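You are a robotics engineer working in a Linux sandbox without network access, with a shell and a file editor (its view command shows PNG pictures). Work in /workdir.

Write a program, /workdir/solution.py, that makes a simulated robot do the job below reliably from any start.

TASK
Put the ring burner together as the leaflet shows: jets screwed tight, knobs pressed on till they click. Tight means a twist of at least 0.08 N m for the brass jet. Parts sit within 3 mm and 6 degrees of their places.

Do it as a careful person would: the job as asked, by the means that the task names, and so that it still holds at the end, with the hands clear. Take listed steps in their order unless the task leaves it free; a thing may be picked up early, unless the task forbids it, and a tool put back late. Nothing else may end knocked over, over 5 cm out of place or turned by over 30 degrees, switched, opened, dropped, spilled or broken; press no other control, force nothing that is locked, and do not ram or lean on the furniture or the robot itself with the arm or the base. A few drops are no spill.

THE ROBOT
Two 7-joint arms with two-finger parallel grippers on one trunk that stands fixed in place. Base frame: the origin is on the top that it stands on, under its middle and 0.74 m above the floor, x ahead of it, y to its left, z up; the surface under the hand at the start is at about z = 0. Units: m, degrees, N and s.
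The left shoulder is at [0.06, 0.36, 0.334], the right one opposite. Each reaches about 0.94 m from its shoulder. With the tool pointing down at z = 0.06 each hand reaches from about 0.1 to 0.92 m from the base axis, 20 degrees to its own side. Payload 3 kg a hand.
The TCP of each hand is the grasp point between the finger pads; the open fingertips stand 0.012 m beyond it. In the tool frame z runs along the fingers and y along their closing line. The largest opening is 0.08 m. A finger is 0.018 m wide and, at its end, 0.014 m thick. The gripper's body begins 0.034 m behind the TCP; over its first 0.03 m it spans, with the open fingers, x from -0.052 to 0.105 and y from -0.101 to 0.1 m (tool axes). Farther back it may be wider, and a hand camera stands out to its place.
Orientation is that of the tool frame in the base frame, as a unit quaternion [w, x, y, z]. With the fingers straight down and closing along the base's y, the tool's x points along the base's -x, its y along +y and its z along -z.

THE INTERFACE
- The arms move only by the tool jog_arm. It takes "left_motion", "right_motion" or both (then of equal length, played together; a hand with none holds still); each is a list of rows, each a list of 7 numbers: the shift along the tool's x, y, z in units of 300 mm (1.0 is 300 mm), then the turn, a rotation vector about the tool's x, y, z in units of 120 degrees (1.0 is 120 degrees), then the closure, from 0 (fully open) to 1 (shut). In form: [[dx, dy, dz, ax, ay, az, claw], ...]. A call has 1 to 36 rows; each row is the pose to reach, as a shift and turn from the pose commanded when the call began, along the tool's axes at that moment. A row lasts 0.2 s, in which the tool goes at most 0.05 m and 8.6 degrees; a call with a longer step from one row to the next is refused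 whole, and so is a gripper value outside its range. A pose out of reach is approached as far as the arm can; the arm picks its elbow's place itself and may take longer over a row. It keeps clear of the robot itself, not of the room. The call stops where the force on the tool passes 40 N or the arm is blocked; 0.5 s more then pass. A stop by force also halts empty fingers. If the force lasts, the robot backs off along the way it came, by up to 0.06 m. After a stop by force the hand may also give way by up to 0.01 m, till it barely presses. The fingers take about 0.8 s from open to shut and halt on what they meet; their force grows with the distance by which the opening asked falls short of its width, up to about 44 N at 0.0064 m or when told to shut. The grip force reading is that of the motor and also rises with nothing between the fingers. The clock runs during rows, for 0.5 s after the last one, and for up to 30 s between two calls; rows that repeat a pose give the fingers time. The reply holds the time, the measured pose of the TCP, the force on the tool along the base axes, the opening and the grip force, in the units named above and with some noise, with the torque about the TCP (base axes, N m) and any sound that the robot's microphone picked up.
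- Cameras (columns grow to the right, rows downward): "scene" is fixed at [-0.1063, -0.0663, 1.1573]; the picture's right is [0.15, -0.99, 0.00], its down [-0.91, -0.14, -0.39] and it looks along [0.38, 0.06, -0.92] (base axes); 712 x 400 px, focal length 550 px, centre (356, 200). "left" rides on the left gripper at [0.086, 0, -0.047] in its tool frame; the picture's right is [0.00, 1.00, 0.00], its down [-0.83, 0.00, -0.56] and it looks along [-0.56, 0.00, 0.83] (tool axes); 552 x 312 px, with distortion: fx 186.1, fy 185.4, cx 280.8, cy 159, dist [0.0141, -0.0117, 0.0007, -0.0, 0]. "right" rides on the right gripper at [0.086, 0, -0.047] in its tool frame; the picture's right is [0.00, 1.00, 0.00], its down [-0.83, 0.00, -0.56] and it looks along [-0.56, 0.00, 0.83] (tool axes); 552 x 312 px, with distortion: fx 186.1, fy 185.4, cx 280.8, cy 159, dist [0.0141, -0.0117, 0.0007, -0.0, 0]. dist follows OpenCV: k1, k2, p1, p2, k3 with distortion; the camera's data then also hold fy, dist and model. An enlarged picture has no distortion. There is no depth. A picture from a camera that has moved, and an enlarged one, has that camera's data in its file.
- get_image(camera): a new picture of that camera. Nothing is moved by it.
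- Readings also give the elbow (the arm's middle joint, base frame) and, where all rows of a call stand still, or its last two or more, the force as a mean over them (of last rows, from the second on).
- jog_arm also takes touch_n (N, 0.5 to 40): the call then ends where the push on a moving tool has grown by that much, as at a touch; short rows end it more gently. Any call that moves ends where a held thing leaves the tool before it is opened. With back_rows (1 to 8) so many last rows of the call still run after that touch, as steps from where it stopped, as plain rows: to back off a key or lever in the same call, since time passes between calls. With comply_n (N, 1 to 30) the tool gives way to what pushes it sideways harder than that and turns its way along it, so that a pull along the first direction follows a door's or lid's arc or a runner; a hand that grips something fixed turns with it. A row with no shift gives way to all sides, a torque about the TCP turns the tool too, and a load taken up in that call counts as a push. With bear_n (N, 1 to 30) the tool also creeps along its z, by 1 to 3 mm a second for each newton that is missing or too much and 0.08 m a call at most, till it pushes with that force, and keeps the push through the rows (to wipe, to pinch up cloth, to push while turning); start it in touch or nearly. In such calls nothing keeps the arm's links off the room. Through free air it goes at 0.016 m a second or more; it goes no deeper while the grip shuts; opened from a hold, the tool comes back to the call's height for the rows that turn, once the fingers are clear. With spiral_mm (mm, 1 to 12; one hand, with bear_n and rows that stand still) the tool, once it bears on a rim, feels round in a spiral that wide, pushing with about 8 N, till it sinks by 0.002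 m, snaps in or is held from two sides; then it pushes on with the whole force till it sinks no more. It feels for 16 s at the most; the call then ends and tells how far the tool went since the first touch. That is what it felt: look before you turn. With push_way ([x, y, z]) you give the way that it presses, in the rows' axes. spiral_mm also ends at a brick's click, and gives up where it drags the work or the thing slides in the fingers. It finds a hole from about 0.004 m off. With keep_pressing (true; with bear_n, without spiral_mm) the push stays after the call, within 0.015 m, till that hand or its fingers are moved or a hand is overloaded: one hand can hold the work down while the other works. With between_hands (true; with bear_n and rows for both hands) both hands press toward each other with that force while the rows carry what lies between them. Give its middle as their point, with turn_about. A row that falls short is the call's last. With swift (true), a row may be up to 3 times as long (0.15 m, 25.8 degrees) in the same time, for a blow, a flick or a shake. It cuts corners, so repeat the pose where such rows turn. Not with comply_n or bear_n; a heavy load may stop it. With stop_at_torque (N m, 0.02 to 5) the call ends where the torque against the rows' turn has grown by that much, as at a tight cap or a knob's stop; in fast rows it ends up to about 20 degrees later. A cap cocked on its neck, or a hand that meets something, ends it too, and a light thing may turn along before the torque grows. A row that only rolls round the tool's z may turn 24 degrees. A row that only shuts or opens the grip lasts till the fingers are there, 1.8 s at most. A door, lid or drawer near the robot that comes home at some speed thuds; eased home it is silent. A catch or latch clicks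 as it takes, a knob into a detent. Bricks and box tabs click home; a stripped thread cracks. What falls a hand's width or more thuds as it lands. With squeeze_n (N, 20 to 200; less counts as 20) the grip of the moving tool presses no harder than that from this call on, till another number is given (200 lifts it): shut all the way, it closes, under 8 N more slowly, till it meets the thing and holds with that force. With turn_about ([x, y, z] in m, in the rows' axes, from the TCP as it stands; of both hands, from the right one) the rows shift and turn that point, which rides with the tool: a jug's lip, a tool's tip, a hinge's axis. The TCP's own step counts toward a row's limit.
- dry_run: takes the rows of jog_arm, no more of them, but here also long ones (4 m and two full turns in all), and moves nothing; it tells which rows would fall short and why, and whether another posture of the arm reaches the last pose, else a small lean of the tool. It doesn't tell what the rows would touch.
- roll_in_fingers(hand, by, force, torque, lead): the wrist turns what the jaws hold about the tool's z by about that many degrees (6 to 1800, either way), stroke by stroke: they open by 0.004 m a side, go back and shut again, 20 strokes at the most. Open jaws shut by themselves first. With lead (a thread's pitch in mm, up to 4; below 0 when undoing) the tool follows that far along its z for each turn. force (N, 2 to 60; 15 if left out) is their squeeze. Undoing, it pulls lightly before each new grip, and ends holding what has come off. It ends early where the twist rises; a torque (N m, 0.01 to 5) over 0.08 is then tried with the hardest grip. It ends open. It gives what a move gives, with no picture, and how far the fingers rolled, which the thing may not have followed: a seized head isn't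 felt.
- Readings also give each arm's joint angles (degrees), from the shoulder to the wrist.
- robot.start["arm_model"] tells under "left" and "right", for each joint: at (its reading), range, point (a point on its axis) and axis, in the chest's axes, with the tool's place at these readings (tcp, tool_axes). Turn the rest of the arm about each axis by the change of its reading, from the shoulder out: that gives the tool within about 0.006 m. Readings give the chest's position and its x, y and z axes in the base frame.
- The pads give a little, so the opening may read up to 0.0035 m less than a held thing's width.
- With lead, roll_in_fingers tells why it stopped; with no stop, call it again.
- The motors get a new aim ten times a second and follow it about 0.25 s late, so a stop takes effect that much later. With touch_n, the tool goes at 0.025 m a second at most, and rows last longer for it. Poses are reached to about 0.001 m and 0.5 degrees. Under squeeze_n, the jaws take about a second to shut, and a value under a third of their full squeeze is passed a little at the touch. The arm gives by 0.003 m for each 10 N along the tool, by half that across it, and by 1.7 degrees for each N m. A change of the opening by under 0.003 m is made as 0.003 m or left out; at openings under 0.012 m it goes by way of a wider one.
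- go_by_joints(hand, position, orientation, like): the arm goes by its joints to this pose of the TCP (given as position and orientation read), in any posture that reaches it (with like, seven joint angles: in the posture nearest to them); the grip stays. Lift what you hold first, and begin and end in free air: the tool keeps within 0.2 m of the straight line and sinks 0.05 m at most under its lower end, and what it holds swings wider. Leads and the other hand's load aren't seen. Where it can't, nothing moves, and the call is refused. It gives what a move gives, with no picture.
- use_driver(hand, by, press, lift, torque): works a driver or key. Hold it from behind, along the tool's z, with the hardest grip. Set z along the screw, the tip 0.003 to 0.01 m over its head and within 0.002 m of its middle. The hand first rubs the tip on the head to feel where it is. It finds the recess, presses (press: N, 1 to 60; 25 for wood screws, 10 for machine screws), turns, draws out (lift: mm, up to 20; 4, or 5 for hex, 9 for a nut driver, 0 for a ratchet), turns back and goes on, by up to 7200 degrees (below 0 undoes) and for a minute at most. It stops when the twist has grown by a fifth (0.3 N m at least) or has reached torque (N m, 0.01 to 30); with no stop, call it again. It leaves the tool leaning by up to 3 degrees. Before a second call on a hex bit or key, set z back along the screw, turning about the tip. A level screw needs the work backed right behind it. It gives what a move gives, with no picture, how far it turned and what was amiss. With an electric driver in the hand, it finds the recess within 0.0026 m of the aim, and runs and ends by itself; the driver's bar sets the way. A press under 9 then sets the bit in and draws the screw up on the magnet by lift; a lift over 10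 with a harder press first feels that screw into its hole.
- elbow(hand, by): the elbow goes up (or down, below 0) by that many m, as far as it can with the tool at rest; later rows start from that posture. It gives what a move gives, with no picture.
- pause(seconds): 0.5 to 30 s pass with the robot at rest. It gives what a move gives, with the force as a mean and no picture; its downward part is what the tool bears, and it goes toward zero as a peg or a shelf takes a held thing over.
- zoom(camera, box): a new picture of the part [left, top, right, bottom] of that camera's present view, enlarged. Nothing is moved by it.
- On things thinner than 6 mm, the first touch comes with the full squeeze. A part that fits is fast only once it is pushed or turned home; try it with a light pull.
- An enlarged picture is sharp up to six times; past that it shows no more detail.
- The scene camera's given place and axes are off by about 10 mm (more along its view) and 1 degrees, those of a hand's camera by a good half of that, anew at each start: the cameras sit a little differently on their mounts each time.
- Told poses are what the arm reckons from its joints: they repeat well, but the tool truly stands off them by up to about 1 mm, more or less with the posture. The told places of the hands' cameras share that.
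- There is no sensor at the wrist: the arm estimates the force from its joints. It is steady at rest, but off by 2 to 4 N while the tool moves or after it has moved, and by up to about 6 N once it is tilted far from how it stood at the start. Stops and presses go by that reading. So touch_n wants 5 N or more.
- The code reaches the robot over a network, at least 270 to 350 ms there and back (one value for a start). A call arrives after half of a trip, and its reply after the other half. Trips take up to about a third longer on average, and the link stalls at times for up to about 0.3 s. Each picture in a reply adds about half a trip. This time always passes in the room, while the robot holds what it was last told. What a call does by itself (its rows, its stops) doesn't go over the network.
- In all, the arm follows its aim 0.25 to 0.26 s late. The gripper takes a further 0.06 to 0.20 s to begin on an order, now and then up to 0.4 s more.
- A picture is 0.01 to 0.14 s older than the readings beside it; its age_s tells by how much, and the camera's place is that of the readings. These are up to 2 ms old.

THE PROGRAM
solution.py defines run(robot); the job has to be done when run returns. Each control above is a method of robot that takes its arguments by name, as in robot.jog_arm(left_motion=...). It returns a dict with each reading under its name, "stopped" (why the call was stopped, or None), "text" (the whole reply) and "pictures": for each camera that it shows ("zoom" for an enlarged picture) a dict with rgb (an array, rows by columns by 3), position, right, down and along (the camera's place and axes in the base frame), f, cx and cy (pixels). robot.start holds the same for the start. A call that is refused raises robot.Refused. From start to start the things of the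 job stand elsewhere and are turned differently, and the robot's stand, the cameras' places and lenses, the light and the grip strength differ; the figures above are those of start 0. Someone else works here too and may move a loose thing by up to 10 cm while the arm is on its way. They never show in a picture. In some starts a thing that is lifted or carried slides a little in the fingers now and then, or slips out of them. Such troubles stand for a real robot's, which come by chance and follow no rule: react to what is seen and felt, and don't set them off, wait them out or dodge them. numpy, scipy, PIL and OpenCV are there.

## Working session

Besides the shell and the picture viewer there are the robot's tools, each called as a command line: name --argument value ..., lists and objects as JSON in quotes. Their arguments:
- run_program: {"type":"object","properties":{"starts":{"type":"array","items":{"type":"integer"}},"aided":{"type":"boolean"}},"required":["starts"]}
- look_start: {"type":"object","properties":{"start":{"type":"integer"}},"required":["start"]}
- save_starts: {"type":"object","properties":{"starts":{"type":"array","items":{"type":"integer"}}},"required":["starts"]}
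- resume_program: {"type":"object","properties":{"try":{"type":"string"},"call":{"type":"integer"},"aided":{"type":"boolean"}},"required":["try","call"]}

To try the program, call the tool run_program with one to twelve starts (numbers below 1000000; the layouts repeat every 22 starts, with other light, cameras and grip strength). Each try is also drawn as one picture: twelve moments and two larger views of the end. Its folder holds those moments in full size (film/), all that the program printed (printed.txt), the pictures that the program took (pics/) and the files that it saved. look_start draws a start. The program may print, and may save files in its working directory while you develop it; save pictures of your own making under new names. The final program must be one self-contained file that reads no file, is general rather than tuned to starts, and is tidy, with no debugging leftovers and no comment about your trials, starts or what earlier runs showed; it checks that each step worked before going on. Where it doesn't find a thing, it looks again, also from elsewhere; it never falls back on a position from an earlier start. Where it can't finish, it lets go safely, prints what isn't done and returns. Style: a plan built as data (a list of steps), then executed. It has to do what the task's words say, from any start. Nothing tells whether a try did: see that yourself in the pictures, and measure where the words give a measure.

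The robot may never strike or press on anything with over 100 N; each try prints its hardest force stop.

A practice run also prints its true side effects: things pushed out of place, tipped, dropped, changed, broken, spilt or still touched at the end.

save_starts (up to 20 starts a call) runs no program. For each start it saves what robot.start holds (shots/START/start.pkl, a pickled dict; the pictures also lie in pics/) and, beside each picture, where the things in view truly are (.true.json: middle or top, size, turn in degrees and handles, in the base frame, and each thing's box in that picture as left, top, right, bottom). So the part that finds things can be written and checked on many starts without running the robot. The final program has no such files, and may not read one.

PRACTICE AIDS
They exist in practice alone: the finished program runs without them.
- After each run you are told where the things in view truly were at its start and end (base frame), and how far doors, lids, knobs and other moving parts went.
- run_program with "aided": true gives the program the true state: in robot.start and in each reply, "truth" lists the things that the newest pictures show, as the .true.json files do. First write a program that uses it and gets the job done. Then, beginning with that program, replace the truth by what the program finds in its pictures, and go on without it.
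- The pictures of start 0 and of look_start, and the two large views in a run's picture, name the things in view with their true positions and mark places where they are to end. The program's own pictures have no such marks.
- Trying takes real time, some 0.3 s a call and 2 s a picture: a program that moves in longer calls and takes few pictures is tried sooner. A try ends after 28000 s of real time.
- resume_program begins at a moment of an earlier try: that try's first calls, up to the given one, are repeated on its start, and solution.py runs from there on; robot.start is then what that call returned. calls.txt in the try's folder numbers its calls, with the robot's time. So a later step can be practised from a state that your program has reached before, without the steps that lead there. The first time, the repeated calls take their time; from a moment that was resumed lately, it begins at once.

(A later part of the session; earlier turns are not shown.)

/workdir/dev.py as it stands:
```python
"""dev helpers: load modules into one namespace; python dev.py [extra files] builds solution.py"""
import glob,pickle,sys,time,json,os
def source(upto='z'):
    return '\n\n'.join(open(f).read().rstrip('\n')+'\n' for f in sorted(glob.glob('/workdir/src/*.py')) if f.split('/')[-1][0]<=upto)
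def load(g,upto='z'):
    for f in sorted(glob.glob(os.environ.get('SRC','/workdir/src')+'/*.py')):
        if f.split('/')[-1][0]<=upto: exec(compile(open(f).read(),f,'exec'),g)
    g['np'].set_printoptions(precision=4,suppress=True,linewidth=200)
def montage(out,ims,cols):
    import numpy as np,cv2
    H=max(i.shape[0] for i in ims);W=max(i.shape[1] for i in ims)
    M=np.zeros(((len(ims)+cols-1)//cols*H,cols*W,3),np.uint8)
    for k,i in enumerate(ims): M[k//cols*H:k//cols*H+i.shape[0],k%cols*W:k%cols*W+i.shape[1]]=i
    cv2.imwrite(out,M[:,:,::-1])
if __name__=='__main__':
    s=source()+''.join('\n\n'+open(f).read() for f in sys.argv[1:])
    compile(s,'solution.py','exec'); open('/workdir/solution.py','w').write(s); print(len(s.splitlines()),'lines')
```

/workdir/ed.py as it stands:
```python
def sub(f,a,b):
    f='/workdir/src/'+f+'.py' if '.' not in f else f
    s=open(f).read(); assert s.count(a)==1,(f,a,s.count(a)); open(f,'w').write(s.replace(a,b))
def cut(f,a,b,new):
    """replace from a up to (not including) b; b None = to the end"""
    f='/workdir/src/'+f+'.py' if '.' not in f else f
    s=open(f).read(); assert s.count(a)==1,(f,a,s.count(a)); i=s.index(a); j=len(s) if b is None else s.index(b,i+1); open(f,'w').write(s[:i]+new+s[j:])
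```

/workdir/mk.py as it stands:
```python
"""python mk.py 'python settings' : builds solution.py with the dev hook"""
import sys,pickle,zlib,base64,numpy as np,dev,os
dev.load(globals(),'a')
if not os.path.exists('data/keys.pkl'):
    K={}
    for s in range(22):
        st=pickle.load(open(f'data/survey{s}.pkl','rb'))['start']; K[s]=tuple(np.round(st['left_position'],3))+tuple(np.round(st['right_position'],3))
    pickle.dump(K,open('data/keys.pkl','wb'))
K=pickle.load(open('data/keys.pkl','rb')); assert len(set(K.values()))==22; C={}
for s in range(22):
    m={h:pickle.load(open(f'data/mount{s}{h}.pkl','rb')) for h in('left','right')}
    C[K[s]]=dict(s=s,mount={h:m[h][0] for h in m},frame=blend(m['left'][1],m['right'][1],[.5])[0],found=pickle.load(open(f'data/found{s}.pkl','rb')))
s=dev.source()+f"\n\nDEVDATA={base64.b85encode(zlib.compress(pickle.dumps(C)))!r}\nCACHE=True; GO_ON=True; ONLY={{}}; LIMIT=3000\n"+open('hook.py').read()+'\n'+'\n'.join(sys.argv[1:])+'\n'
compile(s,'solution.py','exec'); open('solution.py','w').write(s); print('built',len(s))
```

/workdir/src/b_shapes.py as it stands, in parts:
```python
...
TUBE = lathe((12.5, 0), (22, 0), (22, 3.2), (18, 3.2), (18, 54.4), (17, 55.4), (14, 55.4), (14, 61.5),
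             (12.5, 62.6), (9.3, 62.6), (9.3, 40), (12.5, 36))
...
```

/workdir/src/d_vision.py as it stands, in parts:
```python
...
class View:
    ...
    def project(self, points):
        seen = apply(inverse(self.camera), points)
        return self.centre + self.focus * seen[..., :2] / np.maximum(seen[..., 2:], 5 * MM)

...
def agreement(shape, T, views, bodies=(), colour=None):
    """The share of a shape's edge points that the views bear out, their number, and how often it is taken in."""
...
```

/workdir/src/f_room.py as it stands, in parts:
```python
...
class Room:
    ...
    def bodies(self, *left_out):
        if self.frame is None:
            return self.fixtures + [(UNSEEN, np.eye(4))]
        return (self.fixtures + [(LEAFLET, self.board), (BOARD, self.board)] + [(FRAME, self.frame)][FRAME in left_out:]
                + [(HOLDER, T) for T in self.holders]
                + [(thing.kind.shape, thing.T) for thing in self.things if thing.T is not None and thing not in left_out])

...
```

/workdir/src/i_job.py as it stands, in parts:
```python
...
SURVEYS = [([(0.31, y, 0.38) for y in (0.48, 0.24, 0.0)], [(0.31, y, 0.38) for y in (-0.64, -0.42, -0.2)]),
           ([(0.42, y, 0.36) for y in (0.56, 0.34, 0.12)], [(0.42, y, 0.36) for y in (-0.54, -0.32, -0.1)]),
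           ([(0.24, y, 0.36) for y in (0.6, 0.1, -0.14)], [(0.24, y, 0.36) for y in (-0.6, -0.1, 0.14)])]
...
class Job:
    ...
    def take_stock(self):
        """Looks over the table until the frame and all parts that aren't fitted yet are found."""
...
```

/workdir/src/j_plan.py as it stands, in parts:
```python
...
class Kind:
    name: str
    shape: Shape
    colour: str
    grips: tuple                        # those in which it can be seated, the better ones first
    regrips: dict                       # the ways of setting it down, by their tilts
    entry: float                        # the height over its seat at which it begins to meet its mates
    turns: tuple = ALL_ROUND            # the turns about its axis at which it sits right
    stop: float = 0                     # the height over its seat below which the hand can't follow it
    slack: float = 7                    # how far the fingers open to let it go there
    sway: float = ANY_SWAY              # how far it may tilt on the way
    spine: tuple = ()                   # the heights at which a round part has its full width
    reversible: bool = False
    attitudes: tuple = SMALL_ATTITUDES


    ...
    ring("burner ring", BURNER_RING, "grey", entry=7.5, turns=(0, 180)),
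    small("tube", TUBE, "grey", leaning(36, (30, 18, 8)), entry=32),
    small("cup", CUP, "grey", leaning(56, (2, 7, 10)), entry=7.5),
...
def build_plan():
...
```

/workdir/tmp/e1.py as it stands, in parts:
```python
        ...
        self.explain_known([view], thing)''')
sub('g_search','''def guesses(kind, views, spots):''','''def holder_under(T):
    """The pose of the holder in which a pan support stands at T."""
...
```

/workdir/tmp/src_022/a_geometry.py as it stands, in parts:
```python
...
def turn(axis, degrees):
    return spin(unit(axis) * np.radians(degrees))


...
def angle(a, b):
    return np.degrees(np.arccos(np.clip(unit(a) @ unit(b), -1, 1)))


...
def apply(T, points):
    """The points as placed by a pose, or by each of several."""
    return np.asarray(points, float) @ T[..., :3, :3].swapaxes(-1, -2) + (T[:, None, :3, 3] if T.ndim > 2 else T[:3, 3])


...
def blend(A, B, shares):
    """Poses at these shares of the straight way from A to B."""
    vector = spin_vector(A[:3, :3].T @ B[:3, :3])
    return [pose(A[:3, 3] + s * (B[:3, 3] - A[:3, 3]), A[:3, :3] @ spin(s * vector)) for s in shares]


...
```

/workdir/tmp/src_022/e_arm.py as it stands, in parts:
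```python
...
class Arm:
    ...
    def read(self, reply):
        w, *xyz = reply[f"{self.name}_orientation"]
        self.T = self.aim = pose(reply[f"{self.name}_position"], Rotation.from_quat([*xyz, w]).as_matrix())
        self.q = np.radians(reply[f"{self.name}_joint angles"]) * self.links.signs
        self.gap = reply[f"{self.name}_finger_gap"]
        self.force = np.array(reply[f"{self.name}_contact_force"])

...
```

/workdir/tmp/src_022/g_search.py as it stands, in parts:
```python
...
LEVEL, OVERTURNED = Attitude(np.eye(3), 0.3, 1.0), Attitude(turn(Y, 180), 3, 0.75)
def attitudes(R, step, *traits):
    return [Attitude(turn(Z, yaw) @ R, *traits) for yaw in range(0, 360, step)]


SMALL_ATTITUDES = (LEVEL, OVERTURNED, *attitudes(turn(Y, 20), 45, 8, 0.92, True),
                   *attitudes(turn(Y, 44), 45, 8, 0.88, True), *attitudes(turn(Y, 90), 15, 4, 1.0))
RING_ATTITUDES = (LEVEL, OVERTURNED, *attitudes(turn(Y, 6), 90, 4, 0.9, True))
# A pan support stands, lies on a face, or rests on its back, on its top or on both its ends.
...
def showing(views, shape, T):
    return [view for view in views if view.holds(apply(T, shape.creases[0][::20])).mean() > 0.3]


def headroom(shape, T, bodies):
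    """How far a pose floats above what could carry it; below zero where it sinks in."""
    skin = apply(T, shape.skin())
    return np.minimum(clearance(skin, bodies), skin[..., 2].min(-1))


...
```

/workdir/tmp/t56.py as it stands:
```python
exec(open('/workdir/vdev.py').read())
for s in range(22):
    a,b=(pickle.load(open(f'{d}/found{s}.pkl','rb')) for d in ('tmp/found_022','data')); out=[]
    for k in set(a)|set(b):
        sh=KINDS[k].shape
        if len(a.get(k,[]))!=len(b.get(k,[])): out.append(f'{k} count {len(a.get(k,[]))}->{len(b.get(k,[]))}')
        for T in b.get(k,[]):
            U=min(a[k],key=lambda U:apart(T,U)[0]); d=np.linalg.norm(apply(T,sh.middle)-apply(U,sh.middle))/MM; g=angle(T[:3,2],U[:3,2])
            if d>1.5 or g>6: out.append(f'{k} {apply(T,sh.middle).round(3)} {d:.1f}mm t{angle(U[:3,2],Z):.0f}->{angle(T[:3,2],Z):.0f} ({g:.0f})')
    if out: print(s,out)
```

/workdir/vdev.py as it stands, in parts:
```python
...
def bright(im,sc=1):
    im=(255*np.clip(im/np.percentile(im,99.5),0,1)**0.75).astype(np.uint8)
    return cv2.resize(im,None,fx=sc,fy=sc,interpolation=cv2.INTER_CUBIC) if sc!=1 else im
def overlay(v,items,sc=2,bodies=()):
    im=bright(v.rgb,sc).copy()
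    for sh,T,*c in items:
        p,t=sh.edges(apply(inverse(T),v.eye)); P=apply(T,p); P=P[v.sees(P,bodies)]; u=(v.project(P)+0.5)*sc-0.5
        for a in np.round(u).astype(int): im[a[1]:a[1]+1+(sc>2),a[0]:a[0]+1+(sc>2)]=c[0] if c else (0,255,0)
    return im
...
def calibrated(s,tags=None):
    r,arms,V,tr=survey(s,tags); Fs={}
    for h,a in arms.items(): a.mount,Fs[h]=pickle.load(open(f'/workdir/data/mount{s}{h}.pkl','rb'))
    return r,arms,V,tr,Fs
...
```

```bash
cd /workdir && export OMP_NUM_THREADS=1 OPENBLAS_NUM_THREADS=1 && cat > tmp/t58.py <<'E'
exec(open('/workdir/vdev.py').read())
s=6; r,arms,V,tr,Fs=calibrated(s,['survey']); job=Job(r,build_plan()); room=job.room; room.arms=list(arms.values()); room.board=room.frame=blend(*Fs.values(),[.5])[0]
T0=pickle.load(open('tmp/found_022/found6.pkl','rb'))['tube'][2]
_settle=settle
def settle(kind,guess,views,bodies):
    g,share=_settle(kind,guess,views,bodies)
    if kind.name=='tube':
        h=headroom(kind.shape,g.T,bodies); a=agreement(kind.shape,g.T,showing(views,kind.shape,g.T),bodies,kind.colour)
        print(f'   from {apply(guess.T,kind.shape.middle).round(3)} t{angle(guess.T[:3,2],Z):.0f} s{guess.score:.1f} -> {apply(g.T,kind.shape.middle).round(3)} ax{g.T[:3,2].round(2)} score {g.score:.1f} share {share:.2f} head {h*1000:.1f} agr {a[0]:.2f}/{a[1]:.0f} cover {a[2]:.1f}')
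    return g,share
job.sweep=lambda arm,eyes:[v for v in V if v.arm is arm] if eyes in SURVEYS[0] else []
SURVEYS[1:]=[]; job.take_stock()
print(T0[:3,2].round(2),[x for x in tr if 'tube' in x['name']])
ims=[]
for v in showing(V,TUBE,T0):
    c=v.project(apply(T0,TUBE.middle)).astype(int); im=bright(v.rgb).copy(); im2=overlay(v,[(TUBE,T0)],1).copy()
    for e in np.round(v.edgels).astype(int): im2[e[1],e[0]]=(255,0,0)
    for i in im,im2: ims.append(cv2.resize(cv2.copyMakeBorder(i,70,70,70,70,0)[c[1]:c[1]+140,c[0]:c[0]+140],None,fx=2,fy=2))
    print(agreement(TUBE,T0,[v],room.bodies(),'grey'))
dev.montage('tmp/v.png',ims,4)
E
python tmp/t58.py
```

```text
   from [0.284 0.268 0.041] t0 s13.1 -> [0.283 0.268 0.041] ax[-0. -0.  1.] score 12.1 share 0.56 head -0.5 agr 0.56/463 cover 1.9
   from [0.284 0.268 0.047] t20 s8.3 -> [0.283 0.268 0.047] ax[ 0.22 -0.23  0.95] score 4.1 share 0.32 head 0.4 agr 0.32/460 cover 1.9
   from [0.2   0.289 0.041] t0 s11.4 -> [0.201 0.289 0.041] ax[ 0. -0.  1.] score 10.6 share 0.56 head 0.1 agr 0.56/364 cover 1.5
   from [0.198 0.291 0.031] t0 s8.6 -> [0.197 0.291 0.032] ax[0. 0. 1.] score 0.0 share 0.00 head -8.4 agr 0.36/282 cover 1.2
   from [0.295 0.162 0.047] t20 s6.6 -> [0.295 0.162 0.046] ax[-0.03  0.33  0.95] score 3.1 share 0.18 head -1.0 agr 0.18/860 cover 3.9
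   from [0.293 0.145 0.047] t20 s5.9 -> [0.293 0.145 0.047] ax[-0.26 -0.22  0.94] score 2.7 share 0.15 head -0.0 agr 0.15/890 cover 3.8
   from [0.293 0.146 0.048] t44 s5.6 -> [0.293 0.147 0.048] ax[ 0.04 -0.68  0.73] score 2.6 share 0.16 head -0.2 agr 0.16/836 cover 3.9
   from [0.293 0.156 0.041] t0 s5.3 -> [0.292 0.155 0.041] ax[0. 0. 1.] score 3.4 share 0.11 head -0.7 agr 0.11/949 cover 3.9
   from [0.293 0.149 0.047] t20 s4.9 -> [0.292 0.15  0.046] ax[ 0.21 -0.23  0.95] score 2.3 share 0.13 head -0.4 agr 0.13/916 cover 3.9
   from [0.296 0.149 0.032] t90 s4.8 -> [0.295 0.15  0.033] ax[-0.74  0.67  0.06] score 2.2 share 0.15 head -0.9 agr 0.15/550 cover 3.6
   from [0.284 0.154 0.048] t44 s4.7 -> [0.284 0.154 0.048] ax[-0.73  0.    0.68] score 2.6 share 0.19 head 0.3 agr 0.19/583 cover 3.0
   from [0.296 0.135 0.041] t180 s5.5 -> [0.292 0.138 0.042] ax[-0.12  0.05 -0.99] score 2.8 share 0.17 head -0.4 agr 0.17/500 cover 3.8
   from [0.296 0.134 0.047] t20 s5.0 -> [0.296 0.137 0.046] ax[-0.06 -0.39  0.92] score 2.1 share 0.12 head -1.2 agr 0.12/889 cover 4.0
   from [0.296 0.131 0.041] t0 s4.4 -> [0.296 0.131 0.04 ] ax[0. 0. 1.] score 2.2 share 0.07 head -0.8 agr 0.07/974 cover 4.0
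   from [0.29  0.129 0.047] t20 s4.2 -> [0.282 0.132 0.048] ax[ 0.59 -0.05  0.81] score 1.3 share 0.08 head -0.1 agr 0.08/763 cover 3.5
   from [0.296 0.119 0.047] t20 s3.7 -> [0.3   0.119 0.047] ax[-0.08  0.36  0.93] score 1.3 share 0.07 head 0.2 agr 0.07/895 cover 4.0
   from [0.31  0.131 0.047] t20 s3.7 -> [0.313 0.133 0.047] ax[-0.44 -0.04  0.9 ] score 1.2 share 0.07 head -0.5 agr 0.07/887 cover 4.0
   from [0.299 0.14  0.032] t90 s3.6 -> [0.301 0.142 0.032] ax[ 0.65 -0.76  0.01] score 1.9 share 0.12 head 0.0 agr 0.12/599 cover 3.8
   from [0.149 0.185 0.022] t90 s5.5 -> [0.15  0.183 0.022] ax[-0.92  0.39  0.01] score 3.9 share 0.36 head -0.4 agr 0.36/281 cover 2.0
   from [0.15  0.185 0.022] t90 s5.1 -> [0.148 0.184 0.022] ax[ 0.91 -0.42 -0.03] score 4.2 share 0.23 head 0.9 agr 0.23/330 cover 1.9
   from [ 0.269 -0.284  0.032] t90 s4.2 -> [ 0.27  -0.284  0.03 ] ax[-1.    0.03 -0.06] score 2.2 share 0.10 head 0.1 agr 0.10/456 cover 3.2
   from [ 0.269 -0.283  0.032] t90 s4.0 -> [ 0.268 -0.283  0.03 ] ax[ 0.99  0.04 -0.1 ] score 1.9 share 0.10 head -0.4 agr 0.10/373 cover 3.0
   from [ 0.289 -0.295  0.041] t0 s3.4 -> [ 0.288 -0.296  0.04 ] ax[0. 0. 1.] score 2.7 share 0.09 head -1.1 agr 0.09/901 cover 3.7
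   from [ 0.281 -0.295  0.032] t90 s3.1 -> [ 0.281 -0.296  0.03 ] ax[ 0.01  1.   -0.09] score 2.4 share 0.10 head 0.2 agr 0.10/578 cover 3.8
   from [ 0.281 -0.306  0.032] t90 s3.1 -> [ 0.281 -0.306  0.033] ax[-0.02 -1.    0.02] score 1.8 share 0.12 head -0.1 agr 0.12/595 cover 3.8
   from [ 0.277 -0.3    0.047] t20 s2.6 -> [ 0.279 -0.299  0.047] ax[ 0.18 -0.01  0.98] score 0.9 share 0.05 head 2.2 agr 0.05/914 cover 3.7
   from [ 0.271 -0.303  0.048] t44 s2.6 -> [ 0.271 -0.301  0.048] ax[0.62 0.   0.79] score 1.3 share 0.08 head 0.2 agr 0.08/752 cover 3.4
   from [ 0.281 -0.352  0.032] t90 s4.1 -> [ 0.281 -0.352  0.033] ax[-0.01  1.    0.03] score 2.3 share 0.14 head -0.1 agr 0.14/607 cover 3.8
   from [ 0.281 -0.354  0.032] t90 s3.9 -> [ 0.281 -0.353  0.032] ax[ 0.01 -1.   -0.02] score 3.2 share 0.13 head 0.4 agr 0.13/572 cover 3.8
   from [ 0.272 -0.349  0.032] t90 s3.1 -> [ 0.271 -0.349  0.032] ax[-1.   -0.    0.01] score 2.5 share 0.18 head -0.1 agr 0.18/478 cover 3.3
   from [ 0.291 -0.345  0.041] t0 s2.8 -> [ 0.291 -0.345  0.042] ax[ 0. -0.  1.] score 1.9 share 0.06 head 0.2 agr 0.06/968 cover 4.0
   from [ 0.26  -0.366  0.032] t90 s3.9 -> [ 0.259 -0.369  0.034] ax[-0.    1.   -0.05] score 2.5 share 0.12 head 3.5 agr 0.12/435 cover 2.9
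   from [ 0.246 -0.349  0.032] t90 s3.2 -> [ 0.245 -0.349  0.032] ax[ 1.  0. -0.] score 1.6 share 0.11 head 0.1 agr 0.11/481 cover 3.1
   from [ 0.244 -0.349  0.032] t90 s3.0 -> [ 0.244 -0.349  0.032] ax[-1.   -0.01 -0.01] score 1.5 share 0.11 head -0.1 agr 0.11/419 cover 3.1
   from [ 0.26  -0.374  0.032] t90 s2.9 -> [ 0.259 -0.374  0.032] ax[-0. -1. -0.] score 1.6 share 0.12 head 0.2 agr 0.12/419 cover 2.8
[-0.93  0.37 -0.07] [{'name': 'mixing tube', 'centre': [0.202, 0.289, 0.042], 'size': [0.044, 0.042, 0.063], 'yaw': -114.0, 'tilt': 0, 'foot_top_z': [0.01, 0.073]}, {'name': 'mixing tube', 'centre': [0.149, 0.183, 0.019], 'size': [0.044, 0.042, 0.063], 'yaw': -124.0, 'tilt': 94, 'foot_top_z': [-0.011, 0.048]}, {'name': 'mixing tube', 'centre': [0.284, 0.268, 0.042], 'size': [0.044, 0.042, 0.063], 'yaw': 153.0, 'tilt': 0, 'foot_top_z': [0.01, 0.073]}]
(np.float64(0.5096484879631895), np.float64(140.17582874705167), np.float64(1.0))
(np.float64(0.39068097897895626), np.float64(135.24366562108187), np.float64(1.0))
```

View /workdir/tmp/v.png

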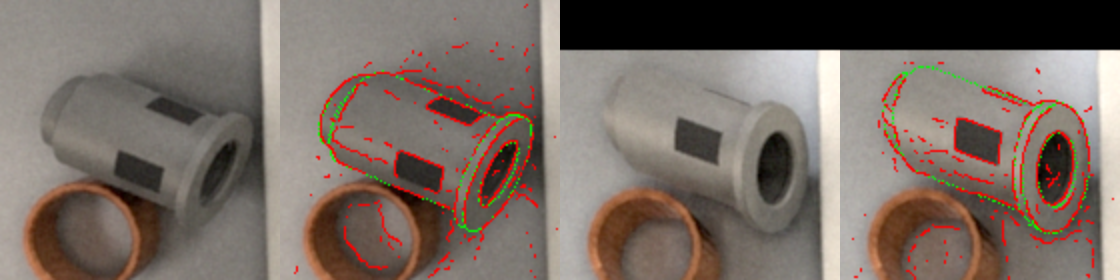

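```bash
cd /workdir && export OMP_NUM_THREADS=1 OPENBLAS_NUM_THREADS=1 && cat > tmp/e5.py <<'E'
import sys; sys.path.insert(0,'/workdir')
from ed import *
sub('g_search','''SMALL_ATTITUDES = (LEVEL, OVERTURNED, *attitudes(turn(Y, 20), 45, 8, 0.92, True),
                   *attitudes(turn(Y, 44), 45, 8, 0.88, True), *attitudes(turn(Y, 90), 15, 4, 1.0))
''','''def round_attitudes(lying):
    """Those of a small round part whose axis has that tilt when it lies on its side."""
    return (LEVEL, OVERTURNED, *attitudes(turn(Y, 20), 45, 8, 0.92, True),
            *attitudes(turn(Y, 44), 45, 8, 0.88, True), *attitudes(turn(Y, lying), 15, 4, 1.0))


''')
sub('j_plan','attitudes: tuple = SMALL_ATTITUDES','attitudes: tuple = round_attitudes(90)')
sub('j_plan','entry=32),','entry=32, attitudes=round_attitudes(94.5)),')
E
python tmp/e5.py; (timeout 570 python tmp/t10.py 6 7 8 9 10 0 > tmp/o1 2>&1 & timeout 570 python tmp/t10.py 18 19 20 21 5 > tmp/o2 2>&1; wait; cat tmp/o1 tmp/o2); python tmp/t56.py
```

```text
6 19 75s 
7 19 71s 
8 19 73s 
9 19 80s 
10 19 80s SUPPORT [ 0.247 -0.644  0.01 ] t0
0 19 76s 
18 19 76s 
19 19 70s jet ?[ 0.389 -0.13   0.018] t101
20 19 72s pan support 4.3mm t1/0
21 19 77s 
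5 19 82s cup 3.9mm t20/12
2 ['cup [ 0.311 -0.049  0.016] 2.4mm t0->0 (0)']
5 ['tube [ 0.139 -0.07   0.02 ] 2.5mm t90->94 (4)']
9 ['pan support [ 0.27  -0.397  0.056] 4.7mm t1->1 (0)']
11 ['pan support [ 0.27  -0.546  0.056] 1.8mm t1->2 (2)']
12 ['pan support [ 0.274 -0.4    0.056] 4.3mm t1->1 (1)']
15 ['collar [ 0.13  -0.116  0.008] 2.8mm t0->0 (0)', 'collar [ 0.232 -0.039  0.018] 2.6mm t0->0 (0)']
16 ['jet [ 0.503 -0.288  0.019] 0.9mm t93->91 (9)', 'tube [0.166 0.287 0.03 ] 2.3mm t0->0 (0)']
19 ['pan support [ 0.27  -0.2    0.056] 2.2mm t0->1 (1)']
20 ['jet count 2->3', 'jet [ 0.518 -0.186  0.019] 49.0mm t85->92 (86)', 'knob [ 0.176 -0.183  0.016] 3.5mm t22->25 (3)', 'pan support [ 0.274 -0.445  0.056] 5.3mm t1->1 (1)']
```

```bash
cd /workdir && python mk.py "LIMIT=5000; CACHE=False; GO_ON=False" && rm -rf tmp/src_023 && cp -r src tmp/src_023
```

```text
built 181185
```

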